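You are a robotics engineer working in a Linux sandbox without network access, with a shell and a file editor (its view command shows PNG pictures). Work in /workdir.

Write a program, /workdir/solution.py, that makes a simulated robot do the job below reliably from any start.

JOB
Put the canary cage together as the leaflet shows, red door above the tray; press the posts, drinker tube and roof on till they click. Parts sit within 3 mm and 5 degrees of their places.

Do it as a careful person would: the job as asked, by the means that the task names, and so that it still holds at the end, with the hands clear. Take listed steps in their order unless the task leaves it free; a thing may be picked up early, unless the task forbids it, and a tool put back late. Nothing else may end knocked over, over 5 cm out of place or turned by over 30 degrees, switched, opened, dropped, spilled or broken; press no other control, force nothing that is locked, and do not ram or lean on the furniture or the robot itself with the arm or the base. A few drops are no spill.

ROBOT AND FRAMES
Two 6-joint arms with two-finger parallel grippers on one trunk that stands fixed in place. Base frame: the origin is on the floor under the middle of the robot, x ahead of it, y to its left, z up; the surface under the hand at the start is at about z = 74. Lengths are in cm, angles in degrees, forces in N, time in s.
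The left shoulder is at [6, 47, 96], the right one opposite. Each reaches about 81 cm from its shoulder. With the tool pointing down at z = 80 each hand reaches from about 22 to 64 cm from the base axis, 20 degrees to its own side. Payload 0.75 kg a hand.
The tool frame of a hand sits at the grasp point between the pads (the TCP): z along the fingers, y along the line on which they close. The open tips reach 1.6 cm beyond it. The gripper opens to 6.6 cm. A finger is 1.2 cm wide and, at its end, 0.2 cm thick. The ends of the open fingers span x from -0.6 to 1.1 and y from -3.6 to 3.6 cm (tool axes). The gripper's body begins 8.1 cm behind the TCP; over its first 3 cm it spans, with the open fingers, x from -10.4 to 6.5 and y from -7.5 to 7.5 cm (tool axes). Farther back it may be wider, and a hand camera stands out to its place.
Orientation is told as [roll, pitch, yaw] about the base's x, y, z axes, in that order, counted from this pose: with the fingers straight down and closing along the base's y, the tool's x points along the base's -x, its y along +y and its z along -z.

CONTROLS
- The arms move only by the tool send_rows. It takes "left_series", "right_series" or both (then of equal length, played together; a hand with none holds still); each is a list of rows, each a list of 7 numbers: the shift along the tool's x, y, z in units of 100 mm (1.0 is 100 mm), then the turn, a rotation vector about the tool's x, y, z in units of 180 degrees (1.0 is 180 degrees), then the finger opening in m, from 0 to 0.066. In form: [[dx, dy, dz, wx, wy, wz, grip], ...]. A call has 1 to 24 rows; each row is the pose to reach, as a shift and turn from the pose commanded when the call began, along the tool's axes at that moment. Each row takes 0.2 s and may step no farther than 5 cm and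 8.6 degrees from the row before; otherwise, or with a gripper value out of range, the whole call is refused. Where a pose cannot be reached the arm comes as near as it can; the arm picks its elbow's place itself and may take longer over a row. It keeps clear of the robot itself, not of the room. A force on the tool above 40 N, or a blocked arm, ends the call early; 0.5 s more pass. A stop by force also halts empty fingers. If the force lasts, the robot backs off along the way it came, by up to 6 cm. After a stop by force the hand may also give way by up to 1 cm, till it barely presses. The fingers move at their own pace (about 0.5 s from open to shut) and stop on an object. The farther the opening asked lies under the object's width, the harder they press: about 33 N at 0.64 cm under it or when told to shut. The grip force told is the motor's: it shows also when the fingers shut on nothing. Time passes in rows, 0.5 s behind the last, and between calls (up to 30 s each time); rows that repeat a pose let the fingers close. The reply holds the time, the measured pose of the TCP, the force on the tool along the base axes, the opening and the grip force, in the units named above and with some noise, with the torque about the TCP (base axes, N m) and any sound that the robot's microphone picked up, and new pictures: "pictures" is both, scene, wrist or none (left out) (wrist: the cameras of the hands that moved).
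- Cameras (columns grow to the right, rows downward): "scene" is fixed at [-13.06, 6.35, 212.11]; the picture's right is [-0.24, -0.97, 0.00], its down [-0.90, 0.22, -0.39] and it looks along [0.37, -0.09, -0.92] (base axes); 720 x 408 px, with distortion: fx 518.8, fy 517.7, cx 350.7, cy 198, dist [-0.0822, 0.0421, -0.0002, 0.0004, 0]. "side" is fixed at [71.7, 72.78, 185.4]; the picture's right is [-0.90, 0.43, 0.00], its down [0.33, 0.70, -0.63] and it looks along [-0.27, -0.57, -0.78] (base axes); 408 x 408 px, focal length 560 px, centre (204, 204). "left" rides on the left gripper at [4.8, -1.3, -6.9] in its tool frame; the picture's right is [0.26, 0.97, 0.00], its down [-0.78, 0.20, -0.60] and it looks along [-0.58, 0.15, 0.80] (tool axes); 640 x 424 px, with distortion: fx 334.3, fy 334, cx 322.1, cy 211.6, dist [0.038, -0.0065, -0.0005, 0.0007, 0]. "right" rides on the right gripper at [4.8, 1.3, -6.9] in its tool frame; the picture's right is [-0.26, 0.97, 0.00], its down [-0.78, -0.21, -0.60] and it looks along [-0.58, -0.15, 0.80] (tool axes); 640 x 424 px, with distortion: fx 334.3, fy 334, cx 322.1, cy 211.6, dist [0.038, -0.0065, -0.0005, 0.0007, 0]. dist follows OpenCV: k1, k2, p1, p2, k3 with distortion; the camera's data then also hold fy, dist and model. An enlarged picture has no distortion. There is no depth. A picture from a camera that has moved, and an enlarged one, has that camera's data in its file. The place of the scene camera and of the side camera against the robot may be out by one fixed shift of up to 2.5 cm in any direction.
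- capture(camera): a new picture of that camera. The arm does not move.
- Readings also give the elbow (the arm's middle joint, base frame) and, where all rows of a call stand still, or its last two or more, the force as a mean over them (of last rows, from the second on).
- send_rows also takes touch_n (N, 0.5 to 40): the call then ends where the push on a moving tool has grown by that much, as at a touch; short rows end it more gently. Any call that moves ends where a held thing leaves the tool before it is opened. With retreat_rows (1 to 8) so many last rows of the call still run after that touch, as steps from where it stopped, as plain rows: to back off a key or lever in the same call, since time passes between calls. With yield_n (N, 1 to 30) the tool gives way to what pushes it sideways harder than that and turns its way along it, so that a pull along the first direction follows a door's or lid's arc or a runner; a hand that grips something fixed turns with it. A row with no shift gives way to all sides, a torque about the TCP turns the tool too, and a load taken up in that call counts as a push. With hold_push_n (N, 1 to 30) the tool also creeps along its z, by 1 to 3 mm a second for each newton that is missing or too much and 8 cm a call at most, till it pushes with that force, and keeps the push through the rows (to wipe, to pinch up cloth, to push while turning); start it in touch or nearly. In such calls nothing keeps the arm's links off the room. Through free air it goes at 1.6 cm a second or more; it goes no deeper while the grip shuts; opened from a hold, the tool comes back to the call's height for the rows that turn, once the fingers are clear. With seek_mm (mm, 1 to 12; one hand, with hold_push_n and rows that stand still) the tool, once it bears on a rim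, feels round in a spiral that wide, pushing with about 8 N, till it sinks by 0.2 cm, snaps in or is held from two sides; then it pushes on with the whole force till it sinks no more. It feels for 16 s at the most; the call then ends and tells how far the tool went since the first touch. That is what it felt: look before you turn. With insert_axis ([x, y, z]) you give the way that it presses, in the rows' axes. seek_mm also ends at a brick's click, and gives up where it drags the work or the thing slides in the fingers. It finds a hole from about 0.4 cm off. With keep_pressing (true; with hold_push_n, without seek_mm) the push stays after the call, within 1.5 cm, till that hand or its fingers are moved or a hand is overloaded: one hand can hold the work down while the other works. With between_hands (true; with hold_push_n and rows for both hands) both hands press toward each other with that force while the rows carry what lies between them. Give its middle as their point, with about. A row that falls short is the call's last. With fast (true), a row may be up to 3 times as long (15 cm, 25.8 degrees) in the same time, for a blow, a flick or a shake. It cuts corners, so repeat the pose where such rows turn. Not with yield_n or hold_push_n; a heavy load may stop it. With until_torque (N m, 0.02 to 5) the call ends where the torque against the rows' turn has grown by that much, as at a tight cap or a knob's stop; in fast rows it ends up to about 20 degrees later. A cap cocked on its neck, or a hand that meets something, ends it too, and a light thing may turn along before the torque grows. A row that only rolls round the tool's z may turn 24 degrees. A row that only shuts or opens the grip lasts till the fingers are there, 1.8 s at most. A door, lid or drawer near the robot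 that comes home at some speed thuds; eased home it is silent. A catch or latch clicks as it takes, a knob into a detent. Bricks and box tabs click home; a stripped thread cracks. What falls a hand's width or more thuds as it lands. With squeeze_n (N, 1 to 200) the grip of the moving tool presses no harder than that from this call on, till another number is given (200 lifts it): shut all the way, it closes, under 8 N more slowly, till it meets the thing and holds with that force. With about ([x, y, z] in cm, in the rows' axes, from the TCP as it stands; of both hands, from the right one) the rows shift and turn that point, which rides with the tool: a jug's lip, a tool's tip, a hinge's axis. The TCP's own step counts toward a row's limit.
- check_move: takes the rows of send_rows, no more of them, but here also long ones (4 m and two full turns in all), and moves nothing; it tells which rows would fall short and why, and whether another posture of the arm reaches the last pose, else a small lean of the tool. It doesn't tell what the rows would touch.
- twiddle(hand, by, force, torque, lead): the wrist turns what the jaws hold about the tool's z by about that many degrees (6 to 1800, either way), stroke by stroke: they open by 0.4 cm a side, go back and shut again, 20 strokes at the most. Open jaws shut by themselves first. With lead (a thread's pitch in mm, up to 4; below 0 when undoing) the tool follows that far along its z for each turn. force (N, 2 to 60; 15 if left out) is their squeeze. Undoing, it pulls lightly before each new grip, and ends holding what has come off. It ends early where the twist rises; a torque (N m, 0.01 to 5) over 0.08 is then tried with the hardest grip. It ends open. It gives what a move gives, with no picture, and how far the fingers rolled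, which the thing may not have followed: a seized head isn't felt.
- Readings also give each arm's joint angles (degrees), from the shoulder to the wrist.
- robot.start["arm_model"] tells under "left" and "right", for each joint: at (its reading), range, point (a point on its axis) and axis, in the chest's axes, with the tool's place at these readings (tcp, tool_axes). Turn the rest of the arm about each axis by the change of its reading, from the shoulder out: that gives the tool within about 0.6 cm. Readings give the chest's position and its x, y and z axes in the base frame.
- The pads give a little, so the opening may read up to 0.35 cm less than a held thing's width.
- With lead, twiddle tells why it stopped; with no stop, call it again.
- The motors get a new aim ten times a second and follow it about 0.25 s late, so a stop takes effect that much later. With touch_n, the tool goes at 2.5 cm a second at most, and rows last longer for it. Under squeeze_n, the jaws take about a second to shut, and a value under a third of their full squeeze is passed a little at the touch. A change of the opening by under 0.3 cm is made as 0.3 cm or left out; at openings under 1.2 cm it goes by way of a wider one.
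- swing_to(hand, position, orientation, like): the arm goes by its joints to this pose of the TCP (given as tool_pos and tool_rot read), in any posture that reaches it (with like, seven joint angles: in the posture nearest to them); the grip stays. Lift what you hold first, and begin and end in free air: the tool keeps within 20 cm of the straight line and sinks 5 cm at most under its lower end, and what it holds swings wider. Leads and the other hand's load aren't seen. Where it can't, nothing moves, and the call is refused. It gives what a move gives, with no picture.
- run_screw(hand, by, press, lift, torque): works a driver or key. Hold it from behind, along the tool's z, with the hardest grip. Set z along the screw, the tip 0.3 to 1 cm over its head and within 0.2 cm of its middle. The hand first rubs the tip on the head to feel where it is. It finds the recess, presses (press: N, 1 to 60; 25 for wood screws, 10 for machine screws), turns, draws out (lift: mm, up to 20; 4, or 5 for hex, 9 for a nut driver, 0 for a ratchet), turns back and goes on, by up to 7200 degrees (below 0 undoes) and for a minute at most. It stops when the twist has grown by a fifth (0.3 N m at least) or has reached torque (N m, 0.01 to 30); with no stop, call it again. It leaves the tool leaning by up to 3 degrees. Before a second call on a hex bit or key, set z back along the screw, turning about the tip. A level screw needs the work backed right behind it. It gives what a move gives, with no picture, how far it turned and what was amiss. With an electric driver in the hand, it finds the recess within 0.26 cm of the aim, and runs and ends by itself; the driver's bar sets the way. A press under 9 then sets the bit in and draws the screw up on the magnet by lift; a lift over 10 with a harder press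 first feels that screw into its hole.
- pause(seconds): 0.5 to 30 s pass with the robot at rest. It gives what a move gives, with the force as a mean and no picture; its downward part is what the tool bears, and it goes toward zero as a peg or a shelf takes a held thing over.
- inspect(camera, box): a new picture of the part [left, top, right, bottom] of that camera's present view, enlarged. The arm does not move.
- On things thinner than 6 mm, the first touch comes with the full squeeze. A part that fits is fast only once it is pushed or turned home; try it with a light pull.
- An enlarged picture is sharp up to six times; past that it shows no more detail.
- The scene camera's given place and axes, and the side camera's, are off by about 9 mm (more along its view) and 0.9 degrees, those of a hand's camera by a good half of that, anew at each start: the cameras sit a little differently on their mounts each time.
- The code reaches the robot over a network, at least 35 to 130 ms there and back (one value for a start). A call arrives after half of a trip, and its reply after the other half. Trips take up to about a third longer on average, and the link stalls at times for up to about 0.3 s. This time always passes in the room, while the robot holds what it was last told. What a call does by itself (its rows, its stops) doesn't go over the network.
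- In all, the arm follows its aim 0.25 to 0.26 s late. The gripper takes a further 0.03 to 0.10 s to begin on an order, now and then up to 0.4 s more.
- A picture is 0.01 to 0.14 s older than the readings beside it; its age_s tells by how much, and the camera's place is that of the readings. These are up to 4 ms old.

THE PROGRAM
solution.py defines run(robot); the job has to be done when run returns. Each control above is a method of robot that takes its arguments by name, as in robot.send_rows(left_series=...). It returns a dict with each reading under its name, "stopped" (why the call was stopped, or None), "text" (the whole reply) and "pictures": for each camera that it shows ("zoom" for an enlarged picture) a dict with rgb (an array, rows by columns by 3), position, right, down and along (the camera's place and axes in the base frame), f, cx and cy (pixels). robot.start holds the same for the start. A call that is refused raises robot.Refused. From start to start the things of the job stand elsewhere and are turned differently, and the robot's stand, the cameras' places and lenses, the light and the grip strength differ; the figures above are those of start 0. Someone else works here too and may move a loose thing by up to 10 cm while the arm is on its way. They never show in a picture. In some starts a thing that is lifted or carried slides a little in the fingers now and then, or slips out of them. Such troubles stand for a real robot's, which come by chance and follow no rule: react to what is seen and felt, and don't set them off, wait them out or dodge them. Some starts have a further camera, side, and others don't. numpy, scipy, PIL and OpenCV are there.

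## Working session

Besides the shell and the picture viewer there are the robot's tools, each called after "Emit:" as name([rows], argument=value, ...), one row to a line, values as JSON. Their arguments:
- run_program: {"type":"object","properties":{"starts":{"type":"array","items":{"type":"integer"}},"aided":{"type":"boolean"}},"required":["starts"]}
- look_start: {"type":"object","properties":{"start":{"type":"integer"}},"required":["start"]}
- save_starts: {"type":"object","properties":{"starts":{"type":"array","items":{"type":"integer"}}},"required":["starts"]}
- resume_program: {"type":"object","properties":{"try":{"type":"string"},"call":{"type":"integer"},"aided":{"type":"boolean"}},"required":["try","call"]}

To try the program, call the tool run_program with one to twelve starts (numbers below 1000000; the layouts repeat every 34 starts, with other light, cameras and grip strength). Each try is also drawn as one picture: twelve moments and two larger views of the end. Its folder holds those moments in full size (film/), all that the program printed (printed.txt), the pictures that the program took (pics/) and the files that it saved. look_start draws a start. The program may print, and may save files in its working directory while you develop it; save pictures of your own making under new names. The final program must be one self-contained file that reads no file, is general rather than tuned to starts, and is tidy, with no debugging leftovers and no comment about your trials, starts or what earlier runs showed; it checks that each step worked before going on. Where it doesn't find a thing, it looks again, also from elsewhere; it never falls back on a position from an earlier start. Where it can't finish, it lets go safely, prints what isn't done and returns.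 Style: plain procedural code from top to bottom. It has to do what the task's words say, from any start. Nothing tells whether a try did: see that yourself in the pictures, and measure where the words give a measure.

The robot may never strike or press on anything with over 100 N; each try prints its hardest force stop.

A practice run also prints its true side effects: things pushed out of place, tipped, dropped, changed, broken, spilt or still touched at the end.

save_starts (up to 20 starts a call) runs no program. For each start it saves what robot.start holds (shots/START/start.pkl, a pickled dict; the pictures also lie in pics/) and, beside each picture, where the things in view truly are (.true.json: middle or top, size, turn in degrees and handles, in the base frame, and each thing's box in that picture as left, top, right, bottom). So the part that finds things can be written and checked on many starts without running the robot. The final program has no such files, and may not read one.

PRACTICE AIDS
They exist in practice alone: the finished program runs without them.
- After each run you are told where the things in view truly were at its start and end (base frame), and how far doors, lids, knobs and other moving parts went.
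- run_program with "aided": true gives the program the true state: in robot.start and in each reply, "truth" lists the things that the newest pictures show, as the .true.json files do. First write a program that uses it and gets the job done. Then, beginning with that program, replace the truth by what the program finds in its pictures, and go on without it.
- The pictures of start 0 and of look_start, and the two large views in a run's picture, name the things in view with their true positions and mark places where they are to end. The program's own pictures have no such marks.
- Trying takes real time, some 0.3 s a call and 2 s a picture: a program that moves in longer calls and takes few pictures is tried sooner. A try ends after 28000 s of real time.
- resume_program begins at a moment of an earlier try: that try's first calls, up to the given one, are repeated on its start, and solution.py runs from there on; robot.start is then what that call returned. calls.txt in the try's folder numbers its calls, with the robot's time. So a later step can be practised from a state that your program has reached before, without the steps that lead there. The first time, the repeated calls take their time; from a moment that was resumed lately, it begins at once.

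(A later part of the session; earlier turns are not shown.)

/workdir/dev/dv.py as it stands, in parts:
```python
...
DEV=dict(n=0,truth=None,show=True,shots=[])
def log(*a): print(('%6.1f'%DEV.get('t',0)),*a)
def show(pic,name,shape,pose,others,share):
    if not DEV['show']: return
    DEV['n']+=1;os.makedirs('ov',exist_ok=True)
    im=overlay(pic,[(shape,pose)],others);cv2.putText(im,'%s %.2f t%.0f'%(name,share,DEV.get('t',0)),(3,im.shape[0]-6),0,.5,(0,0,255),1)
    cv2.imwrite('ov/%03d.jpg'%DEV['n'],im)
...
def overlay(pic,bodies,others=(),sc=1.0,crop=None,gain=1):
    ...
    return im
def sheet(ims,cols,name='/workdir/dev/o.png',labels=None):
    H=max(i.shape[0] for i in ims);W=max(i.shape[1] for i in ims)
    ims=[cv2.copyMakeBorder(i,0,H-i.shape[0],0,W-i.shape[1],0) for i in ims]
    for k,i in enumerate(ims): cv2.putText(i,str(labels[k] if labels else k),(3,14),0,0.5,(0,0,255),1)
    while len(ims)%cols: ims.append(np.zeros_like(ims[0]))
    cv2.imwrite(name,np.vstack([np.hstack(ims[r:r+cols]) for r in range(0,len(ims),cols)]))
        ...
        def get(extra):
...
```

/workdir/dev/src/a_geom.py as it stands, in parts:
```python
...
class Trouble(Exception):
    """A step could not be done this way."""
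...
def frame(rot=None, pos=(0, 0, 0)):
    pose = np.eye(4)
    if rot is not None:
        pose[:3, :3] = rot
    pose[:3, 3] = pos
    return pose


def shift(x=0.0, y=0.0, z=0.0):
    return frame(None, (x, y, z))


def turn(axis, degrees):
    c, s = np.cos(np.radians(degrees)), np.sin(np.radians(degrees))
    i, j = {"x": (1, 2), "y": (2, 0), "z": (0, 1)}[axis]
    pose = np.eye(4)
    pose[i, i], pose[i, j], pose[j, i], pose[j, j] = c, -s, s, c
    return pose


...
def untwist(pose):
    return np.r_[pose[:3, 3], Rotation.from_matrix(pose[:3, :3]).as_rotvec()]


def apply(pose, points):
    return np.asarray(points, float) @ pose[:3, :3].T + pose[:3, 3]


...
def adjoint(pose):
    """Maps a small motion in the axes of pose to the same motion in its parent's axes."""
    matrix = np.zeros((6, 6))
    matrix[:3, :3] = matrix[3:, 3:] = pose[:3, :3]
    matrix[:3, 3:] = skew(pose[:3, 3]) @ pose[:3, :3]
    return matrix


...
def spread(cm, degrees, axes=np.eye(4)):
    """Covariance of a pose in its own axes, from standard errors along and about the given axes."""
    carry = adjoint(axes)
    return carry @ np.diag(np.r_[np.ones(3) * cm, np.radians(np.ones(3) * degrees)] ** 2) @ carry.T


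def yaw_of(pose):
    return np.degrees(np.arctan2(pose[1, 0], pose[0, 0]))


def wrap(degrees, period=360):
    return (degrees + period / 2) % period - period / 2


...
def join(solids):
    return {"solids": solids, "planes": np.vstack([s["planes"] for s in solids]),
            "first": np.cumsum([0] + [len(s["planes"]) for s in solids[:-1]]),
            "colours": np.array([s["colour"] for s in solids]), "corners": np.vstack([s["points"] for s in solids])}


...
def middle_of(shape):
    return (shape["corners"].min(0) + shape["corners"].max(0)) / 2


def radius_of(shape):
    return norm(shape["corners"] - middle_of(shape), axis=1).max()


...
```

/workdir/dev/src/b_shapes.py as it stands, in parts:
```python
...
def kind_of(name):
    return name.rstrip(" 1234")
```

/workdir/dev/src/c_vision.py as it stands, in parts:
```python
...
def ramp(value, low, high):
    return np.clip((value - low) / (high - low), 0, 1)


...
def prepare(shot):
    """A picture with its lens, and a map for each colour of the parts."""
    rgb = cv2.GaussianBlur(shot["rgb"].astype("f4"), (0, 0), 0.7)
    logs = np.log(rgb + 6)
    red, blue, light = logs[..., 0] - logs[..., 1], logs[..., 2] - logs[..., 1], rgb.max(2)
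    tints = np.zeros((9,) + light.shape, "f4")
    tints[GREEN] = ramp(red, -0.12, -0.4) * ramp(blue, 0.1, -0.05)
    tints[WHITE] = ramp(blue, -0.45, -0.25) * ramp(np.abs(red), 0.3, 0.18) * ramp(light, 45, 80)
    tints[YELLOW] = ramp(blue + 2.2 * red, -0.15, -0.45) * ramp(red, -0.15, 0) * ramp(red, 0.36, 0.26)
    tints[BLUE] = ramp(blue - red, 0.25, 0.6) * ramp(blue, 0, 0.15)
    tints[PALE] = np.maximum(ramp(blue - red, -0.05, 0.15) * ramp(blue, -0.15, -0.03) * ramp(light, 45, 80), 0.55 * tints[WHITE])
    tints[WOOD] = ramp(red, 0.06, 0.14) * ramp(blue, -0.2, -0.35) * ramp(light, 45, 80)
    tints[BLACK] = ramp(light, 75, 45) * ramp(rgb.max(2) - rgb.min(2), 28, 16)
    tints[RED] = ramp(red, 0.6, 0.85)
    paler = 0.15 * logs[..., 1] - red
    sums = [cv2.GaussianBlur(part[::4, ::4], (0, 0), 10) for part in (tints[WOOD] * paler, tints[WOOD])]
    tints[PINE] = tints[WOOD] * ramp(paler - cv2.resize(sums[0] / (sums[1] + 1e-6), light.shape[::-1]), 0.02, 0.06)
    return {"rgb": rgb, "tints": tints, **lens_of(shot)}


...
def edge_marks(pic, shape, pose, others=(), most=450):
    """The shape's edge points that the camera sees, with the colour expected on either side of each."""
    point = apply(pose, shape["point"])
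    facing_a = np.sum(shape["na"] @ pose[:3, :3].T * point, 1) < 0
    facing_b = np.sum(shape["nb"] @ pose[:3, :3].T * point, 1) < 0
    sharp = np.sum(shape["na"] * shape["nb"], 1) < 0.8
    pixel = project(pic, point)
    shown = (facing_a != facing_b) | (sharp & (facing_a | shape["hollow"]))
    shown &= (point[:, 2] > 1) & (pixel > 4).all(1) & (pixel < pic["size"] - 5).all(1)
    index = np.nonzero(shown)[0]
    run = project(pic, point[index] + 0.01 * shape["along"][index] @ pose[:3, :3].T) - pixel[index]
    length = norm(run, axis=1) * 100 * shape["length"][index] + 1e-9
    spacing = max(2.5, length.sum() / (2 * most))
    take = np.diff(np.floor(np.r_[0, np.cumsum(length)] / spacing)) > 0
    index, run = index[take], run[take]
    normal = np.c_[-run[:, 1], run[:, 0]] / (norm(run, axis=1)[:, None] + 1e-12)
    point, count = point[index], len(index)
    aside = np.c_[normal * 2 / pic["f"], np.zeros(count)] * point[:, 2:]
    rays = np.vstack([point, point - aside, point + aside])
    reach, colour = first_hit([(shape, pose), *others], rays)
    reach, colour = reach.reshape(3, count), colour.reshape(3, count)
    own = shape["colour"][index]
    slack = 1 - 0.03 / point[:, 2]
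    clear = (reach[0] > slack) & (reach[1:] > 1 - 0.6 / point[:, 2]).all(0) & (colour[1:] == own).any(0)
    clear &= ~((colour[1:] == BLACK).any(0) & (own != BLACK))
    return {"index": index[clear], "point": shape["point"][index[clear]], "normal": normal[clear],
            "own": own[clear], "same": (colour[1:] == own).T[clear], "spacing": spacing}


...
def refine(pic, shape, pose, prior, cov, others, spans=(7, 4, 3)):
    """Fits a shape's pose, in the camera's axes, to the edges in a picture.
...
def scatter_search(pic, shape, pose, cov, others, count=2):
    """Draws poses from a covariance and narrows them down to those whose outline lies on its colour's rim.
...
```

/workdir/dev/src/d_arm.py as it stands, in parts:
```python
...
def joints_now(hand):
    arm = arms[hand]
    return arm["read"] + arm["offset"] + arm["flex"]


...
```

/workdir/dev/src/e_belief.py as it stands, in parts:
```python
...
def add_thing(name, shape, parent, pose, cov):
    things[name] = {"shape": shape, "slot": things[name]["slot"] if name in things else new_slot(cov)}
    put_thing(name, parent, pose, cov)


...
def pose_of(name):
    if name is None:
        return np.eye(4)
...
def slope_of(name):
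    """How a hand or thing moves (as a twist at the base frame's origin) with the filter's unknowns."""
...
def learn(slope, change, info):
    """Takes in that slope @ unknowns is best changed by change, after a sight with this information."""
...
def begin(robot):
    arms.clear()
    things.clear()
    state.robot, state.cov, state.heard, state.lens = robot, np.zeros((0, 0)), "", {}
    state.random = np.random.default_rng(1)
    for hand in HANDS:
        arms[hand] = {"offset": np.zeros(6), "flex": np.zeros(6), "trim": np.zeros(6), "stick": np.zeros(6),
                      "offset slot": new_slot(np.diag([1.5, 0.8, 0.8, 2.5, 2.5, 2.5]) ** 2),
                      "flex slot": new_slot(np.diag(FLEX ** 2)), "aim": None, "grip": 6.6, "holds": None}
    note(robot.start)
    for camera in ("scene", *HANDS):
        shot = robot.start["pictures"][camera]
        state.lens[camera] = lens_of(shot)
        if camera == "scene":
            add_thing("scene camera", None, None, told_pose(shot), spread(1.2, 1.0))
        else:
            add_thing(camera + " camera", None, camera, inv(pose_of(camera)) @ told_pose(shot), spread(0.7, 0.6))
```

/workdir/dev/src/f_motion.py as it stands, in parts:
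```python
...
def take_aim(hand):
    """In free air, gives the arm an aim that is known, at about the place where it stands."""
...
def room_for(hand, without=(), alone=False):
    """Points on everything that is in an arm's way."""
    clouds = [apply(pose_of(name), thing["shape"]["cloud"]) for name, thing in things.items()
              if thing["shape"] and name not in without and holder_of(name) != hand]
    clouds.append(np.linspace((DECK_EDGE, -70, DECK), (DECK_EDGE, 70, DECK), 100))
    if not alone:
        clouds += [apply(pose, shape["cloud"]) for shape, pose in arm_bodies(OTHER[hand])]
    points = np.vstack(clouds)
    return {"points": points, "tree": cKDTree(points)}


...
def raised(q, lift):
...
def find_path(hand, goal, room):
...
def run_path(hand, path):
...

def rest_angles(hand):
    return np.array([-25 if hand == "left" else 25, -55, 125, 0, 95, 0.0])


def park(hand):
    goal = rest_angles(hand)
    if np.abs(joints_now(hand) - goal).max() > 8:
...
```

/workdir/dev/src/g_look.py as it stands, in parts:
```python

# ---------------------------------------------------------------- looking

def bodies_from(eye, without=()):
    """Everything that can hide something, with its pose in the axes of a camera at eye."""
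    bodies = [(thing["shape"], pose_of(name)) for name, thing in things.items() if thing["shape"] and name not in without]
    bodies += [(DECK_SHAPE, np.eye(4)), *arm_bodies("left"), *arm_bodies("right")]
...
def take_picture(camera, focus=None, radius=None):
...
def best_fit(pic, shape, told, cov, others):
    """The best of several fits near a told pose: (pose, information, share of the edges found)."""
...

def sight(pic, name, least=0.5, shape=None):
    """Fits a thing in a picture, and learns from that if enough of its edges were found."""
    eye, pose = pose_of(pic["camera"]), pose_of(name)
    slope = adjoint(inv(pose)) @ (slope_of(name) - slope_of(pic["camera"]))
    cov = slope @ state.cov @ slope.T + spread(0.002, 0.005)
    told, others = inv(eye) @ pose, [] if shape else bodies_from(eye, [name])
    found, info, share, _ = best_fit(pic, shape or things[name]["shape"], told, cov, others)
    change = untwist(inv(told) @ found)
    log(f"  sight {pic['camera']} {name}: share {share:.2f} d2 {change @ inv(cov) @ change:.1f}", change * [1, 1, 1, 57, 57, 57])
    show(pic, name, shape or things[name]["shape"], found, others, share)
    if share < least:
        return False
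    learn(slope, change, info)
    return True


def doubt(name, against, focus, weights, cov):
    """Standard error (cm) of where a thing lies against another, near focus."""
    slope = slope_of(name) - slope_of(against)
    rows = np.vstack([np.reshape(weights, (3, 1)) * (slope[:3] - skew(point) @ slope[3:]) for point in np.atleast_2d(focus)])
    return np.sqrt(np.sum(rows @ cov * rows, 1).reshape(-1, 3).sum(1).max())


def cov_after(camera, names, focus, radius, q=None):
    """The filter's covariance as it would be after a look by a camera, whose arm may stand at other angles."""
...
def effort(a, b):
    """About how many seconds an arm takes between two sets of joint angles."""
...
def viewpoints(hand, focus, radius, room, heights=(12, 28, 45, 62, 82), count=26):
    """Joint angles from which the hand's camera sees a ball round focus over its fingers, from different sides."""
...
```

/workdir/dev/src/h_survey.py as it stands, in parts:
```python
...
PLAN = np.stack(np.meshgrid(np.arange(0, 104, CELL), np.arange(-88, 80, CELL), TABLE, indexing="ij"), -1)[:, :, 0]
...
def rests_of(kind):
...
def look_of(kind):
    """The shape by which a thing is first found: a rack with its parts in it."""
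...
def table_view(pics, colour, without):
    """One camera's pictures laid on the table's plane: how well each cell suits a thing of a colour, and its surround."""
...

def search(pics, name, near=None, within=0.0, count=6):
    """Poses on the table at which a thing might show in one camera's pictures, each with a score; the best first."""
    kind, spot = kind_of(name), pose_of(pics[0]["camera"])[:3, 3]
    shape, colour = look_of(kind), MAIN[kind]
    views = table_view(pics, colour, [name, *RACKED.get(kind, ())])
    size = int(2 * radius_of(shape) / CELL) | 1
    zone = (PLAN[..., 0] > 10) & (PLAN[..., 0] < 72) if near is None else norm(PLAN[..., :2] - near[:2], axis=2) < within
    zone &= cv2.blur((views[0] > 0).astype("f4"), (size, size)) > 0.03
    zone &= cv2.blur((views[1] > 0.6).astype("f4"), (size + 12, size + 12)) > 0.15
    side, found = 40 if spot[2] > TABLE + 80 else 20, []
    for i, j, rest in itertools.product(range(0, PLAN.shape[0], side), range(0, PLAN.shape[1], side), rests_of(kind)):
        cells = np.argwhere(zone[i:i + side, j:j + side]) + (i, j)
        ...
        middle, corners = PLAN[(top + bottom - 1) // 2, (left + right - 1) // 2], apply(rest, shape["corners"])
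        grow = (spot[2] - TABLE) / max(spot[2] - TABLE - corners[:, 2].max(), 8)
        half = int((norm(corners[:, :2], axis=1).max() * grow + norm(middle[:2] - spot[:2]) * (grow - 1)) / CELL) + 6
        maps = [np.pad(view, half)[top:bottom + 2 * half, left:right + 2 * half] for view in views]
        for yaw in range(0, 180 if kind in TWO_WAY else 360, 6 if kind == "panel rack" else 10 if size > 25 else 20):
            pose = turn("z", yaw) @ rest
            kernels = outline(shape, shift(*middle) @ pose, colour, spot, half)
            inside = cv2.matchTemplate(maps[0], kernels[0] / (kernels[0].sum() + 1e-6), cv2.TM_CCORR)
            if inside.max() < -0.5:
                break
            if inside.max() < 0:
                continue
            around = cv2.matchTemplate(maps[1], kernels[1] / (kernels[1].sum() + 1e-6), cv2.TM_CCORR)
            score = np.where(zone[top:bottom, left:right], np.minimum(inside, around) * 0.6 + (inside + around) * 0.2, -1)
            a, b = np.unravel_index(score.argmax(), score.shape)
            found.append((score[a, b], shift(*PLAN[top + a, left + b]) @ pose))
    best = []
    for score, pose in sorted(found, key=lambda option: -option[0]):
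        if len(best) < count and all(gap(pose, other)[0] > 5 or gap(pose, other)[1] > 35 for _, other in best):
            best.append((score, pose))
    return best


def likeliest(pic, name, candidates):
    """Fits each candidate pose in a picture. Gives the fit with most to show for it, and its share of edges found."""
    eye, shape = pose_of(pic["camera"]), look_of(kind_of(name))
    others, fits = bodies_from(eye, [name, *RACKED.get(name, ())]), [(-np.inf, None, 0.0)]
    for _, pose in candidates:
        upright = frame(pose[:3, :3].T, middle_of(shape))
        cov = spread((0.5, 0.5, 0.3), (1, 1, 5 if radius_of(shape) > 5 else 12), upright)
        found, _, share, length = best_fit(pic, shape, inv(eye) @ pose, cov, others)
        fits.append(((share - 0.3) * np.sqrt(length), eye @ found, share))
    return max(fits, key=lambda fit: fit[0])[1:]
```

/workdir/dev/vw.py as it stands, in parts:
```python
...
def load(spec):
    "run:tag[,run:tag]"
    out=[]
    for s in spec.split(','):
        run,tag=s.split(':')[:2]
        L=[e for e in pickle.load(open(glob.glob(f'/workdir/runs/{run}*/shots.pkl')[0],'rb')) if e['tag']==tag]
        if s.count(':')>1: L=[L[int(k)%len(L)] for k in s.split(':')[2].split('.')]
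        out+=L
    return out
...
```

```bash
cd /workdir/dev; python - <<'E'
p='src/c_vision.py';s=open(p).read()
s=s.replace("ramp(blue - red, -0.05, 0.15) * ramp(blue, -0.15, -0.03)","ramp(blue - red, 0, 0.2) * ramp(blue, -0.12, 0)")
open(p,'w').write(s)
p='src/h_survey.py';s=open(p).read()
s=s.replace('''            if inside.max() < -0.5:
                break
''','''            if inside.max() < (-0.9 if size > 25 else -0.3):
                break
''')
s=s.replace("def search(pics, name, near=None, within=0.0, count=6):","def search(pics, name, near=None, within=0.0):")
s=s.replace('''each with a score; the best first."""''','''the best first.

    Near a given point they differ in their turn; else they lie at different places."""''')
s=s.replace('''        if len(best) < count and all(gap(pose, other)[0] > 5 or gap(pose, other)[1] > 35 for _, other in best):
            best.append((score, pose))
''','''        if len(best) < 5 and all(gap(pose, other)[0] > 6 or near is not None and gap(pose, other)[1] > 35 for other in best):
            best.append(pose)
''')
s=s.replace("    for score, pose in sorted(found","    for _, pose in sorted(found").replace("    for _, pose in candidates:","    for pose in candidates:")
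s+='''

def put_on_table(pic, name, found):
    """Starts anew with a thing that a picture shows at about this pose, resting on the table."""
    kind = kind_of(name)
    rest = max(rests_of(kind), key=lambda rest: rest[2, :3] @ found[2, :3])
    pose = shift(*(found @ inv(rest))[:2, 3], TABLE) @ turn("z", yaw_of(found @ inv(rest))) @ rest
    add_thing(name, look_of(kind), None, pose, spread((4, 4, 0.04), (0.15, 0.15, 15), inv(rest)))
    sight(pic, name, 0.2, found)
    things[name].update(shape=SHAPES[kind], votes={})
    for part, place in RACKED.get(name, {}).items():
        slack = ((0.3, 0.05, 0.04), (1.5, 0.2, 0.2)) if "panel" in name else ((0.08, 0.08, 0.04), (0.5, 0.5, 1))
        add_thing(part, SHAPES[kind_of(part)], name, place, spread(*slack))


def spot(pics, name, near=None, within=0.0):
    """Seeks a thing in the pictures that a camera has just taken, and checks the likely places in enlarged ones."""
    camera, shape, finds = pics[0]["camera"].split()[0], look_of(kind_of(name)), []
    for place in search(pics, name, near, within)[:1 if near is not None else 4]:
        focus = apply(place, middle_of(shape))
        pic = take_picture(camera, focus, radius_of(shape) + 3)
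        found, share = likeliest(pic, name, [place] + search([pic], name, focus, 3.0))
        finds.append((share, len(finds), pic, found))
        if share > 0.5:
            break
    log("spot", camera, name, [round(float(f[0]), 2) for f in finds])
    if not finds or max(finds)[0] < 0.33:
        return False
    put_on_table(max(finds)[2], name, max(finds)[3])
    return True


def overview():
    """Pictures of the whole table from the scene camera, with the free arms drawn back."""
    for hand in HANDS:
        if arms[hand]["holds"] is None:
            park(hand, 105)
    return [take_picture("scene"), *(take_picture("scene", (42, y, TABLE), 32) for y in (-35, 20))]


def forget(name):
    if name in things:
        things[name]["shape"] = None


def find(name, pics=None):
    """Finds a thing anywhere on the table: from above, and else with the hands' cameras, place by place."""
    before = pose_of(name)[:3, 3] if name in things else None
    forget(name)
    if spot(pics or overview(), name):
        return
    places = [(x, y, TABLE) for x in (20, 42) for y in (-50, -25, 0, 25, 45)]
    for place in places if before is None else [before] + sorted(places, key=lambda place: norm(place - before)):
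        hand = min(HANDS, key=lambda hand: norm(SHOULDER[hand] - place) + 100 * (arms[hand]["holds"] is not None))
        views = viewpoints(hand, np.array(place), 14, room_for(hand), (50, 65))
        path = next(filter(None, (find_path(hand, q, room_for(hand)) for _, q in views[:5])), None)
        if path:
            run_path(hand, path)
            if spot([take_picture(hand)], name, np.array(place), 22):
                return
    raise Trouble(f"the {kind_of(name)} was not found")


def clutter_in(pics):
    """Points over whatever else stands at the back and the sides of the table."""
    strange = table_view(pics, BLACK, ())
    strange = ((strange[1] < 0.5) & (strange[0] != np.float32(-0.3))).astype("u1")
    strange = cv2.morphologyEx(strange, cv2.MORPH_OPEN, np.ones((11, 11))) > 0
    strange &= (PLAN[..., 0] > 58) | (np.abs(PLAN[..., 1]) > 70) & (PLAN[..., 0] > 20)
    rim = strange & (cv2.erode(strange.astype("u1"), np.ones((9, 9))) == 0) & (PLAN[..., 0] < 85)
    feet = PLAN[::4, ::4][rim[::4, ::4]]
    return np.vstack([feet + (0, 0, z) for z in range(1, 28, 2)])


def survey():
    pics = overview()
    names = ["base", "roof", "post rack", "tray", "panel rack", "grille", "feeder 1", "feeder 2", "foot", "perch rack",
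             "tube", "cuttlebone"]
    missing = [name for name in names if not spot(pics, name)]
    state.clutter = clutter_in(pics)
    return missing
'''
open(p,'w').write(s)
p='src/g_look.py';s=open(p).read()
a=s.index('def sight(');b=s.index('def doubt(')
s=s[:a]+'''def sight(pic, name, least=0.45, start=None):
    """Fits a thing in a picture, from a start if one is given, and learns from that if enough of its edges were found."""
    eye, pose, shape = pose_of(pic["camera"]), pose_of(name), things[name]["shape"]
    slope = adjoint(inv(pose)) @ (slope_of(name) - slope_of(pic["camera"]))
    cov = slope @ state.cov @ slope.T + spread(0.002, 0.005)
    told, others = inv(eye) @ pose, bodies_from(eye, [name])
    if start is None:
        found, info, share, _ = best_fit(pic, shape, told, cov, others)
    else:
        found, info, share, _ = refine(pic, shape, inv(eye) @ start, told, cov, others)
    change = untwist(inv(told) @ found)
    log(f"  sight {pic['camera']} {name}: share {share:.2f} d2 {change @ inv(cov) @ change:.1f}", change * [1, 1, 1, 57, 57, 57])
    show(pic, name, shape, found, others, share)
    if share < least:
        return False
    learn(slope, change, info)
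    if name in ALIKE:
        weigh_sides(pic, name, found, others)
    return True


def weigh_sides(pic, name, found, others):
    """Counts what a picture says for each way round that a thing may be, and turns it to the likeliest."""
    thing, ways = things[name], [np.eye(4), *ALIKE[name]]
    fits = [refine(pic, thing["shape"], found @ way, found @ way, spread(0.04, 0.5), others, (4,)) for way in ways]
    thing["votes"] = thing["votes"] + np.array([(share - 0.45) * length for _, _, share, length in fits])
    best = int(np.argmax(thing["votes"]))
    log("   votes", name, thing["votes"] - thing["votes"].min())
    if best:
        slot, carry = thing["slot"], adjoint(inv(ways[best]))
        state.cov[slot] = carry @ state.cov[slot]
        state.cov[:, slot] = state.cov[:, slot] @ carry.T
        thing.update(pose=thing["pose"] @ ways[best], votes=np.roll(thing["votes"], -best))


'''+s[b:]
s=s.replace('''# ---------------------------------------------------------------- looking
''','''# ---------------------------------------------------------------- looking

ALIKE = {"base": [turn("z", 180)], "tube": [shift(z=6.12) @ turn("x", 180)]}

''')
open(p,'w').write(s)
p='src/h_survey.py';s=open(p).read()
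s=s.replace('things[name].update(shape=SHAPES[kind], votes={})','things[name]["shape"] = SHAPES[kind]')
open(p,'w').write(s)
p='src/e_belief.py';s=open(p).read()
s=s.replace('''things[name] = {"shape": shape, "slot"''','''things[name] = {"shape": shape, "votes": 0, "slot"''')
s=s.replace('''    state.random = np.random.default_rng(1)''','''    state.random, state.clutter = np.random.default_rng(1), np.zeros((0, 3))''')
open(p,'w').write(s)
p='src/f_motion.py';s=open(p).read()
s=s.replace('''def rest_angles(hand):
    return np.array([-25 if hand == "left" else 25, -55, 125, 0, 95, 0.0])


def park(hand):
    goal = rest_angles(hand)''','''def rest_angles(hand, inward=25):
    return np.array([-inward if hand == "left" else inward, -55, 125, 0, 95, 0.0])


def park(hand, inward=25):
    goal = rest_angles(hand, inward)''')
s=s.replace("    clouds.append(np.linspace((DECK_EDGE, -70, DECK), (DECK_EDGE, 70, DECK), 100))","    clouds += [state.clutter, np.linspace((DECK_EDGE, -70, DECK), (DECK_EDGE, 70, DECK), 100)]")
open(p,'w').write(s)
E
cat >> src/h_survey.py <<'E'


def calibrate(hand):
    """Looks at the base from several postures, which tells how the arm's joints and its camera are off."""
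    focus, slot = apply(pose_of("base"), (0, 0, 3)), arms[hand]["offset slot"]
    views = [q for _, q in viewpoints(hand, focus, 12, room_for(hand), (35, 55, 75), 20)]
    good = 0
    while views and good < 3:
        left = [np.trace(cov_after(hand, ["base"], focus, 12, q)[slot, slot]) * (1 + 0.05 * effort(joints_now(hand), q)) for q in views]
        path = find_path(hand, views.pop(int(np.argmin(left))), room_for(hand))
        if path:
            run_path(hand, path)
            good += sight(take_picture(hand, focus, 13), "base")
    if not good:
        raise Trouble(f"the {hand} hand's camera does not find the base")
E
cat > t.py <<'E'
from dv import *
for s in range(34):
    tr=json.load(open(f'/workdir/shots/{s}/pics/000_scene.true.json'));tr=tr if isinstance(tr,list) else tr['things']
    print([t['centre'][2] for t in tr if t['name']=='cage base'][:1],end='')
E
python t.py
cat >> dv.py <<'E'
NAMES={'cage base':'base','dirt tray':'tray','floor grille':'grille','seed feeder':'feeder','drinker foot':'foot','corner post':'post'}
def errors(truth,only=None):
    "belief against truth: bbox centres and yaw"
    out=[]
    for t in truth:
        k=NAMES.get(t['name'],t['name']);c=[n for n in things if kind_of(n)==k and things[n]['shape']]
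        if only and k not in only: continue
        if not c: out.append(k+' MISSING');continue
        e={n:apply(pose_of(n),middle_of(things[n]['shape']))-t['centre'] for n in c};n=min(e,key=lambda n:norm(e[n]))
        out.append('%s %.1f,%.1f,%.1f/%.0f'%(n[:4],*e[n],wrap(yaw_of(pose_of(n))-t['yaw'],{'post':90,'grille':180,'cuttlebone':180,'perch':180,'end panel':180}.get(k,360))))
    return ' '.join(out)
def dump(f='state.pkl'):
    th={n:{**t,'shape':bool(t['shape'])} for n,t in things.items()}
    pickle.dump(dict(things=th,arms=arms,state={k:v for k,v in vars(state).items() if k!='robot'},truth=DEV['truth']),open(f,'wb'))
def restore(f,robot=None):
    D=pickle.load(open(f,'rb'));things.clear();arms.clear();arms.update(D['arms']);vars(state).update(D['state']);state.robot=robot;DEV['truth']=D['truth']
    things.update({n:{**t,'shape':SHAPES[kind_of(n)] if t['shape'] else None} for n,t in D['things'].items()})
E
cat > ../solution.py <<'E'
import sys; sys.path.insert(0,'/workdir/dev')
from dv import *
def run(robot):
    sys.stdout=open('out.txt','w',buffering=1)
    begin(robot)
    for h in HANDS: take_aim(h);run_path(h,[raised(joints_now(h),15),rest_angles(h)])
    missing=survey();log('missing',missing,time.process_time())
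    for h in HANDS: calibrate(h);park(h)
    for n in missing: find(n)
    log('ERR',errors(robot.start['truth']),time.process_time());dump()
E
```

```text
[76.3][76.3][76.3][76.3][76.3][76.3][76.3][76.3][76.3][76.3][76.3][76.3][76.3][76.3][76.3][76.3][76.3][76.3][76.3][76.3][76.3][76.3][76.3][76.3][76.3][76.3][76.3][76.3][76.3][76.3][76.3][76.3][76.3][76.3]
```

Emit:
run_program(starts=[1,3,4], aided=true)

```text
start 1: the program ran to its end; ended at 94 s after 40 calls; force stops 0; side effects: none; picture: runs/015_start1/film.png
truly, at the start (base frame, cm): cage base middle [45.5, -13.0, 76.3], turned -94.0 degrees; dirt tray middle [34.9, 25.3, 75.0], turned -102.0 degrees; floor grille middle [29.3, -32.1, 75.1], turned -87.0 degrees; door panel middle [58.8, 19.4, 81.5], turned -107.0 degrees; clip panel middle [61.7, 18.5, 81.5], turned 73.0 degrees; end panel middle [55.4, 28.0, 81.5], turned -107.0 degrees; end panel middle [51.2, 14.2, 81.5], turned -107.0 degrees; perch middle [37.9, -34.0, 75.8], turned 0.0 degrees; perch middle [41.5, -34.0, 75.8], turned 0.0 degrees; cuttlebone middle [26.8, -54.9, 77.5], turned -144.0 degrees; seed feeder middle [25.0, -48.7, 76.0], turned -63.0 degrees; seed feeder middle [41.8, -57.6, 76.0], turned 11.0 degrees; drinker foot middle [32.1, -10.7, 76.1], turned -178.0 degrees; corner post middle [60.0, -1.4, 83.0], turned -98.0 degrees; corner post middle [59.3, -6.4, 83.0], turned -98.0 degrees; corner post middle [58.6, -11.3, 83.0], turned -98.0 degrees
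truly, at the end (base frame, cm): cage base middle [45.5, -13.0, 76.3], turned -94.0 degrees; dirt tray middle [34.9, 25.3, 75.0], turned -102.0 degrees; floor grille middle [29.3, -32.1, 75.1], turned -87.0 degrees; door panel middle [58.8, 19.4, 81.5], turned -107.0 degrees; clip panel middle [61.7, 18.5, 81.5], turned 73.0 degrees; end panel middle [55.4, 28.0, 81.5], turned -107.0 degrees; end panel middle [51.2, 14.2, 81.5], turned -107.0 degrees; perch middle [37.9, -34.0, 75.8], turned 0.0 degrees; perch middle [41.5, -34.0, 75.8], turned 0.0 degrees; cuttlebone middle [26.8, -54.9, 77.5], turned -144.0 degrees; seed feeder middle [25.0, -48.7, 76.0], turned -63.0 degrees; seed feeder middle [41.8, -57.6, 76.0], turned 11.0 degrees; drinker foot middle [32.1, -10.7, 76.1], turned -178.0 degrees; corner post middle [60.0, -1.4, 83.0], turned -98.0 degrees; corner post middle [59.3, -6.4, 83.0], turned -98.0 degrees; corner post middle [58.6, -11.3, 83.0], turned -98.0 degrees

start 3: the program ran to its end; ended at 99 s after 51 calls; force stops 0; side effects: none; picture: runs/015_start3/film.png
truly, at the start (base frame, cm): cage base middle [40.8, -7.1, 76.3], turned 83.0 degrees; dirt tray middle [25.0, 21.1, 75.0], turned -92.0 degrees; floor grille middle [22.9, -21.9, 75.1], turned -84.0 degrees; door panel middle [52.4, 24.6, 81.5], turned -66.0 degrees; clip panel middle [55.2, 25.9, 81.5], turned 114.0 degrees; end panel middle [44.2, 28.8, 81.5], turned -66.0 degrees; end panel middle [50.1, 15.7, 81.5], turned -66.0 degrees; perch middle [32.0, -31.8, 75.8], turned 2.0 degrees; perch middle [35.6, -31.7, 75.8], turned 2.0 degrees; cuttlebone middle [42.6, -51.2, 77.5], turned -85.0 degrees; seed feeder middle [24.4, -39.4, 76.0],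 turned 25.0 degrees; seed feeder middle [25.0, -56.2, 76.0], turned -96.0 degrees; drinker foot middle [24.3, -2.8, 76.1], turned -14.0 degrees; corner post middle [56.3, 1.1, 83.0], turned -96.0 degrees; corner post middle [55.8, -3.9, 83.0], turned -96.0 degrees; corner post middle [55.3, -8.9, 83.0], turned -96.0 degrees
truly, at the end (base frame, cm): cage base middle [40.8, -7.1, 76.3], turned 83.0 degrees; dirt tray middle [25.0, 21.1, 75.0], turned -92.0 degrees; floor grille middle [22.9, -21.9, 75.1], turned -84.0 degrees; door panel middle [52.4, 24.6, 81.5], turned -66.0 degrees; clip panel middle [55.2, 25.9, 81.5], turned 114.0 degrees; end panel middle [44.2, 28.8, 81.5], turned -66.0 degrees; end panel middle [50.1, 15.7, 81.5], turned -66.0 degrees; perch middle [32.0, -31.8, 75.8], turned 2.0 degrees; perch middle [35.6, -31.7, 75.8], turned 2.0 degrees; cuttlebone middle [42.6, -51.2, 77.5], turned -85.0 degrees; seed feeder middle [24.4, -39.4, 76.0], turned 25.0 degrees; seed feeder middle [25.0, -56.2, 76.0], turned -96.0 degrees; drinker foot middle [24.3, -2.8, 76.1], turned -14.0 degrees; corner post middle [56.3, 1.1, 83.0], turned -96.0 degrees; corner post middle [55.8, -3.9, 83.0], turned -96.0 degrees; corner post middle [55.3, -8.9, 83.0], turned -96.0 degrees

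start 4: the program ran to its end; ended at 131 s after 73 calls; force stops 0; side effects: none; picture: runs/015_start4/film.png
truly, at the start (base frame, cm): cage base middle [47.1, 2.5, 76.3], turned -172.0 degrees; dirt tray middle [35.9, 27.7, 75.0], turned -97.0 degrees; floor grille middle [34.0, -26.7, 75.1], turned -89.0 degrees; door panel middle [55.4, 32.6, 81.5], turned -96.0 degrees; clip panel middle [58.5, 32.3, 81.5], turned 84.0 degrees; end panel middle [50.4, 40.3, 81.5], turned -96.0 degrees; end panel middle [49.0, 26.0, 81.5], turned -96.0 degrees; perch middle [42.5, -21.2, 75.8], turned 2.0 degrees; perch middle [46.1, -21.0, 75.8], turned 2.0 degrees; cuttlebone middle [41.9, -44.0, 77.5], turned -170.0 degrees; seed feeder middle [44.0, -52.5, 76.0], turned -104.0 degrees; seed feeder middle [45.2, -38.6, 76.0], turned 9.0 degrees; drinker foot middle [30.5, -12.0, 76.1], turned -68.0 degrees; corner post middle [64.5, 3.0, 83.0], turned -81.0 degrees; corner post middle [65.3, -2.0, 83.0], turned -81.0 degrees; corner post middle [66.1, -6.9, 83.0], turned -81.0 degrees
truly, at the end (base frame, cm): cage base middle [47.1, 2.5, 76.3], turned -172.0 degrees; dirt tray middle [35.9, 27.7, 75.0], turned -97.0 degrees; floor grille middle [34.0, -26.7, 75.1], turned -89.0 degrees; door panel middle [55.4, 32.6, 81.5], turned -96.0 degrees; clip panel middle [58.5, 32.3, 81.5], turned 84.0 degrees; end panel middle [50.4, 40.3, 81.5], turned -96.0 degrees; end panel middle [49.0, 26.0, 81.5], turned -96.0 degrees; perch middle [42.5, -21.2, 75.8], turned 2.0 degrees; perch middle [46.1, -21.0, 75.8], turned 2.0 degrees; cuttlebone middle [41.9, -44.0, 77.5], turned -170.0 degrees; seed feeder middle [44.0, -52.5, 76.0], turned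 -104.0 degrees; seed feeder middle [45.2, -38.6, 76.0], turned 9.0 degrees; drinker foot middle [30.5, -12.0, 76.1], turned -68.0 degrees; corner post middle [64.5, 3.0, 83.0], turned -81.0 degrees; corner post middle [65.3, -2.0, 83.0], turned -81.0 degrees; corner post middle [66.1, -6.9, 83.0], turned -81.0 degrees
```

```bash
cd /workdir/runs; for s in 1 3 4; do grep -E "spot|votes|missing|ERR|stopped|Error" 015_start$s/out.txt | cut -c8- | sed 's/spot scene//' | tr '\n' ';'; echo; echo; done; grep -E "sight (left|right)" 015_start4/out.txt
```

```text
 base [0.88];   votes base [197.37   0.  ]; roof [0.75]; post rack [0.76]; tray [0.9]; panel rack [0.58]; grille [0.9]; feeder 1 [0.8]; feeder 2 [0.83]; foot [0.65]; perch rack [0.43, 0.52]; tube [0.45, 0.39, 0.34, 0.25];   votes tube [0.   2.02]; cuttlebone [0.66];missing [] 40.828616136;   votes base [655.88   0.  ];   votes base [707.84   0.  ];   votes base [866.33   0.  ];   votes base [1159.19    0.  ];   votes base [1514.36    0.  ];   votes base [1951.88    0.  ];ERR base -0.3,0.2,-0.0/1 tray -1.0,-0.0,-0.0/1 gril 0.0,-0.2,0.0/1 door -1.0,0.5,0.0/1 clip -0.9,0.5,-0.0/1 end  -1.1,0.4,0.1/1 end  -0.8,0.3,0.0/1 perc 0.0,1.4,-0.0/1 perc 0.0,1.4,-0.0/1 cutt 0.4,-0.2,0.0/-2 feed 0.3,-0.2,-0.0/1 feed 0.5,0.1,-0.0/1 foot -0.4,-0.0,0.0/1 post -0.5,0.4,0.1/1 post -0.4,0.4,0.1/1 post -0.4,0.4,0.1/1 45.399560361;

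 base [0.88];   votes base [207.09   0.  ]; roof [0.79]; post rack [0.89]; tray [0.8]; panel rack [0.75]; grille [0.78]; feeder 1 [0.68]; feeder 2 []; foot [0.77]; perch rack [0.38, 0.45]; tube [0.27, 0.24, 0.27, 0.21]; cuttlebone [0.73];missing ['feeder 2', 'tube'] 41.741777328;   votes base [595.87   0.  ];   votes base [647.85   0.  ];   votes base [766.26   0.  ];   votes base [935.43   0.  ];   votes base [1043.04    0.  ];   votes base [1459.38    0.  ]; feeder 2 [0.66]; tube [0.24, 0.25, 0.38, 0.33];   votes tube [0.   9.75];ERR base 0.1,-0.3,-0.0/-0 tray 0.1,-0.2,0.0/-0 gril 0.1,-0.3,0.0/0 door 0.1,-0.2,0.0/0 clip 0.2,-0.2,0.0/0 end  0.2,-0.2,0.0/0 end  0.2,-0.2,0.1/0 perc -0.0,1.9,-0.0/-0 perc -0.0,1.9,-0.0/-0 cutt 0.1,-0.3,0.0/-6 feed 0.0,-0.3,-0.0/0 feed 0.0,-0.3,-0.0/0 foot 0.1,-0.2,0.0/-0 post 0.2,-0.3,0.0/-0 post 0.1,-0.2,0.0/-0 post 0.1,-0.2,0.1/-0 53.51672695;

 base [0.56];   votes base [0.   1.42]; roof [0.72]; post rack [0.85]; tray [0.79]; panel rack [0.6]; grille [0.92]; feeder 1 []; feeder 2 []; foot [0.85]; perch rack [0.49, 0.63]; tube [0.23, 0.23, 0.37, 0.33];   votes tube [0.   8.29]; cuttlebone [0.7];missing ['feeder 1', 'feeder 2'] 38.306568596;   votes base [ 0.   14.42];   votes base [488.33   0.  ];   votes base [955.96   0.  ];   votes base [1258.19    0.  ];   votes base [1355.19    0.  ];   votes base [1705.39    0.  ]; feeder 1 [];spot right feeder 1 [];spot right feeder 1 [];spot left feeder 1 [];spot left feeder 1 [];spot left feeder 1 [];spot right feeder 1 [0.75]; feeder 2 [];spot right feeder 2 [];spot right feeder 2 [];spot left feeder 2 [];spot left feeder 2 [];spot left feeder 2 [];spot right feeder 2 [0.68];ERR base -0.1,0.0,-0.0/0 tray -0.4,-0.1,0.0/0 gril -0.1,-0.1,0.0/-0 door -0.3,0.1,0.0/1 clip -0.3,0.1,0.0/1 end  -0.3,0.1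,0.1/1 end  -0.3,0.1,0.0/1 perc -0.1,0.8,-0.0/0 perc -0.1,0.7,0.0/0 cutt -0.1,-0.2,0.0/2 feed 0.3,-0.0,-0.0/-0 feed 0.3,0.1,-0.0/0 foot -0.2,-0.2,0.0/0 post -0.1,0.0,0.0/0 post -0.1,0.1,0.0/0 post -0.1,0.0,0.0/0 53.819878136;

  54.9   sight left camera base: share 0.83 d2 2.8 [-2.78 -0.37 -1.13 -2.28  1.93  0.52]
  61.1   sight left camera base: share 0.86 d2 3.2 [-0.31 -0.86  0.02  0.48  0.77  1.2 ]
  63.3   sight left camera base: share 0.86 d2 0.5 [-0.11 -0.06  0.04 -0.    0.11  0.18]
  71.9   sight right camera base: share 0.84 d2 0.9 [-0.22 -0.74 -0.43 -1.09  0.16  0.38]
  75.7   sight right camera base: share 0.82 d2 4.2 [-1.07  0.97  0.21  1.22  0.62 -1.35]
  79.5   sight right camera base: share 0.79 d2 3.6 [-0.19  0.26  0.2  -0.18  0.38  0.04]
 106.7   sight right camera feeder 1: share 0.74 d2 2.2 [ 0.   -0.03 -0.26  0.06  0.18 -0.09]
 130.4   sight right camera feeder 2: share 0.67 d2 0.5 [-0.03 -0.01  0.03  0.15 -0.15 -0.13]
```

```bash
cd /workdir/dev; cat > ovs.py <<'E'
"ovs.py run pattern [cols] [scale]: overlays of the sights whose log line matches"
import sys,re,glob,cv2,numpy as np
ims=[]
for run in sys.argv[1].split(','):
    d=glob.glob(f'/workdir/runs/{run}*')[0];L=[l for l in open(d+'/out.txt') if ' sight ' in l]
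    for k,l in enumerate(L):
        t=float(l.split()[0]);lo,hi=(map(float,sys.argv[5].split('-')) if len(sys.argv)>5 else (0,1e9))
        if re.search(sys.argv[2],l) and lo<=t<=hi:
            im=cv2.imread(f'{d}/ov/{k+1:03d}.jpg');im=cv2.copyMakeBorder(im,0,424-im.shape[0],0,0,0);w=im.shape[1];im=np.hstack([im[:,w//2-270:w//2+270]]);cv2.putText(im,' '.join(l.split()[:7]).replace('sight','').replace('camera','').replace('share',''),(3,16),0,.6,(0,0,255),2);ims.append(im)
cols=int(sys.argv[3]) if len(sys.argv)>3 else 3;sc=float(sys.argv[4]) if len(sys.argv)>4 else 1
ims=ims[:12];print(len(ims))
while len(ims)%cols: ims.append(0*ims[0])
o=np.vstack([np.hstack(ims[r:r+cols]) for r in range(0,len(ims),cols)]);cv2.imwrite('/workdir/dev/o.png',cv2.resize(o,None,fx=sc,fy=sc,interpolation=cv2.INTER_AREA))
E
python ovs.py 015_start1,015_start3,015_start4 "tube|perch" 3 0.8
```

```text
6
```

View /workdir/dev/o.png

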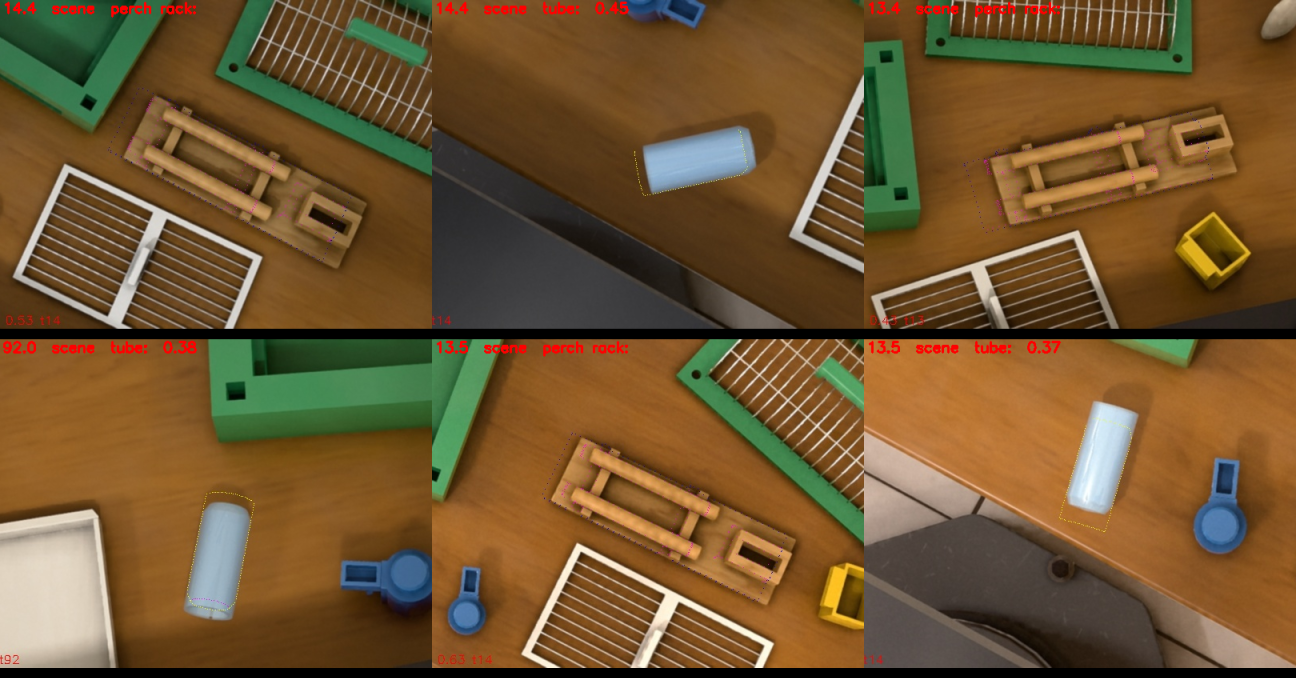

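```bash
cd /workdir/dev; ls ../runs/015_start1/pics | tr '\n' ' ' | cut -c1-700; cat ../runs/015_start1/pics/020_zoom.json 2>/dev/null | head -c 600; sed -n 1,3p ../runs/015_start1/calls.txt | cut -c1-200; sed -n 20,26p ../runs/015_start1/calls.txt | cut -c1-200
```

```text
000_left.json 000_left.png 000_right.json 000_right.png 000_scene.json 000_scene.png 000_side.json 000_side.png 009_scene.json 009_scene.png 010_zoom.json 010_zoom.png 011_zoom.json 011_zoom.png 012_zoom.json 012_zoom.png 013_zoom.json 013_zoom.png 014_zoom.json 014_zoom.png 016_zoom.json 016_zoom.png 017_zoom.json 017_zoom.png 019_zoom.json 019_zoom.png 020_zoom.json 020_zoom.png 021_zoom.json 021_zoom.png 023_zoom.json 023_zoom.png 024_zoom.json 024_zoom.png 025_zoom.json 025_zoom.png 026_zoom.json 026_zoom.png 028_zoom.json 028_zoom.png 029_zoom.json 029_zoom.png 030_zoom.json 030_zoom.png 031_zoom.json 031_zoom.png 034_zoom.json 034_zoom.png 036_zoom.json 036_zoom.png 039_zoom.json 039_z
{"position": [21.75, -27.08, 183.93], "right": [0.4793, -0.8776, 0.0], "down": [-0.845, -0.4615, -0.2703], "along": [0.2372, 0.1296, -0.9628], "f": 2257.2, "cx": -477.3, "cy": -360.1, "age_s": 0.085}1 0.8 s swing_to
2 4.9 s send_rows
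3 5.7 s swing_to
20 48.5 s inspect
21 50.8 s inspect
22 51.6 s inspect
23 52.3 s inspect
24 53.3 s inspect
25 54.9 s inspect
26 60.0 s send_rows
```

```bash
cd /workdir/dev; df -h /workdir | tail -1; du -sh ../runs; cat >> dv.py <<'E'
_take_picture=take_picture
def take_picture(camera,focus=None,radius=None):
    pic=_take_picture(camera,focus,radius)
    if DEV['show']:
        os.makedirs('st',exist_ok=True);shot=dict(next(iter(DEV['reply']['pictures'].values())))
        shot['rgb']=cv2.imencode('.jpg',shot['rgb'],[cv2.IMWRITE_JPEG_QUALITY,97,cv2.IMWRITE_JPEG_SAMPLING_FACTOR,cv2.IMWRITE_JPEG_SAMPLING_FACTOR_444])[1]
        state.shot=shot,camera;dump('st/%07.1f.pkl'%DEV['t']);del state.shot
    return pic
def replay(run,t):
    "state and picture nearest to time t"
    F=glob.glob(f'/workdir/runs/{run}*/st/*.pkl');restore(min(F,key=lambda f:abs(float(os.path.basename(f)[:-4])-t)))
    shot,camera=state.shot;DEV['show']=False
    return {**prepare({**shot,'rgb':cv2.imdecode(shot['rgb'],1)}),'camera':camera+' camera'}
E
python - <<'E'
p='src/c_vision.py';s=open(p).read()
s=s.replace("(reach[1:] > 1 - 0.6 / point[:, 2]).all(0) &","(reach[1:] > 1 - np.where(colour[1:] == own, 1.3, 0.6) / point[:, 2]).all(0) &")
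open(p,'w').write(s)
E
cat > t.py <<'E'
from dv import *
DEV['show']=False
restore('/workdir/runs/015_start1/state.pkl')
def ld(n):
    j=json.load(open(f'/workdir/runs/015_start1/pics/{n}_zoom.json'));j['rgb']=cv2.imread(f'/workdir/runs/015_start1/pics/{n}_zoom.png')[:,:,::-1];return {**prepare(j),'camera':'scene camera'}
ims=[]
for n,name in(('025','tube'),('023','perch rack')):
    pic=ld(n);eye=pose_of('scene camera');sh=look_of(name)
    C=search([pic],name,apply(pose_of(name),middle_of(sh)),3.)
    for c in C[:2]:
        cov=spread((0.5, 0.5, 0.3), (1, 1, 12),frame(c[:3, :3].T, middle_of(sh)));told=inv(eye)@c
        ss=scatter_search(pic,sh,told,cov,[]);f=best_fit(pic,sh,told,cov,[]);print(name,[(a,untwist(inv(told)@b)) for a,b in ss],f[2],untwist(inv(told)@f[0]))
        ims+=[overlay(pic,[(sh,p)],crop=(160,50,560,360)) for p in(told,ss[0][1],f[0])]
sheet(ims,3)
E
python t.py
```

```text
/dev/vda        252G  2.5G   79G   4% /
808M	../runs
tube [(np.float32(0.2584026), array([ 0.01,  0.49, -0.21,  0.01,  0.  ,  0.34])), (np.float32(0.24702069), array([ 0.11,  0.52,  0.11, -0.  ,  0.01,  0.08]))] 0.27053125781784615 [ 0.07  0.49  0.02  0.   -0.   -0.03]
tube [(np.float32(0.24777845), array([-0.4 ,  0.29,  0.19, -0.  ,  0.01,  0.28])), (np.float32(0.24704242), array([-0.39,  0.2 ,  0.29,  0.01,  0.02,  0.44]))] 0.25538982954986167 [-0.39  0.31  0.02  0.    0.    0.03]
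```

View /workdir/dev/o.png

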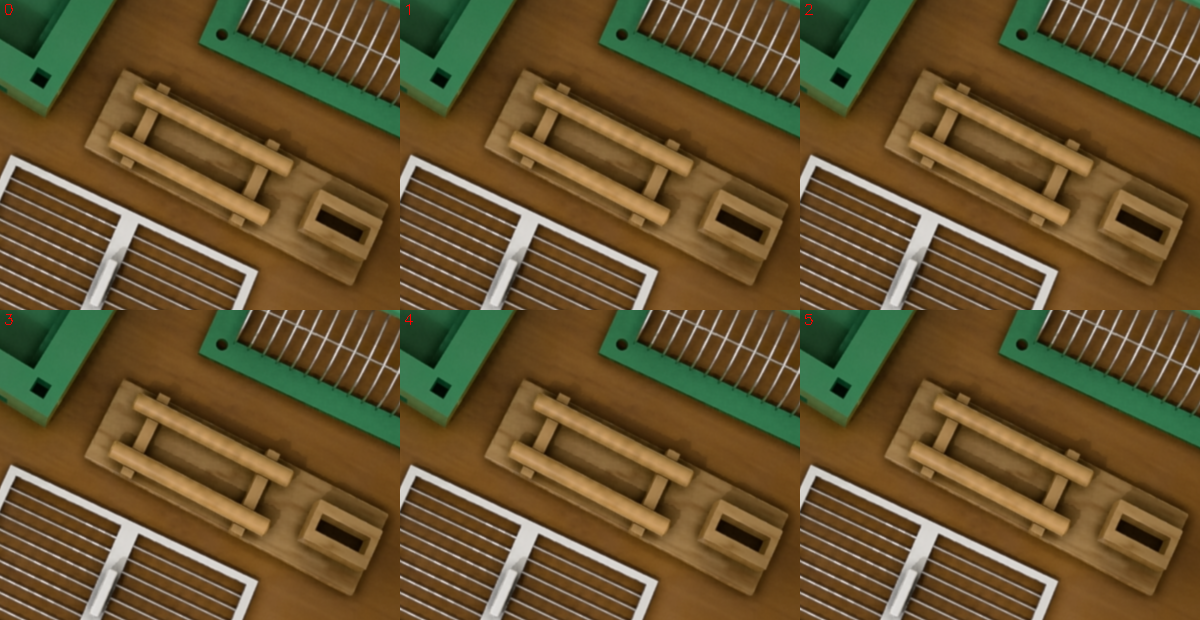

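```bash
cd /workdir/dev; sed -i "s/(('025','tube'),('023','perch rack'))/(('026','tube'),('025','perch rack'))/; s/for c in C\[:2\]/for c in C[:1]/" t.py; python t.py
```

```text
tube [(np.float32(0.22900824), array([ 0.03,  0.15,  1.92, -0.  ,  0.02, -0.  ])), (np.float32(0.2203493), array([ 0.02,  0.21,  1.73, -0.01,  0.01, -0.01]))] 0.49331457847519694 [ 0.05 -0.08  2.04  0.    0.01 -0.  ]
perch rack [(np.float32(0.32251883), array([ 0.1 , -0.38,  0.22, -0.01,  0.  ,  0.02])), (np.float32(0.3349722), array([ 0.15, -1.22,  0.18,  0.01, -0.01,  0.02]))] 0.4455895150023872 [ 0.12 -0.16 -0.02 -0.   -0.    0.02]
```

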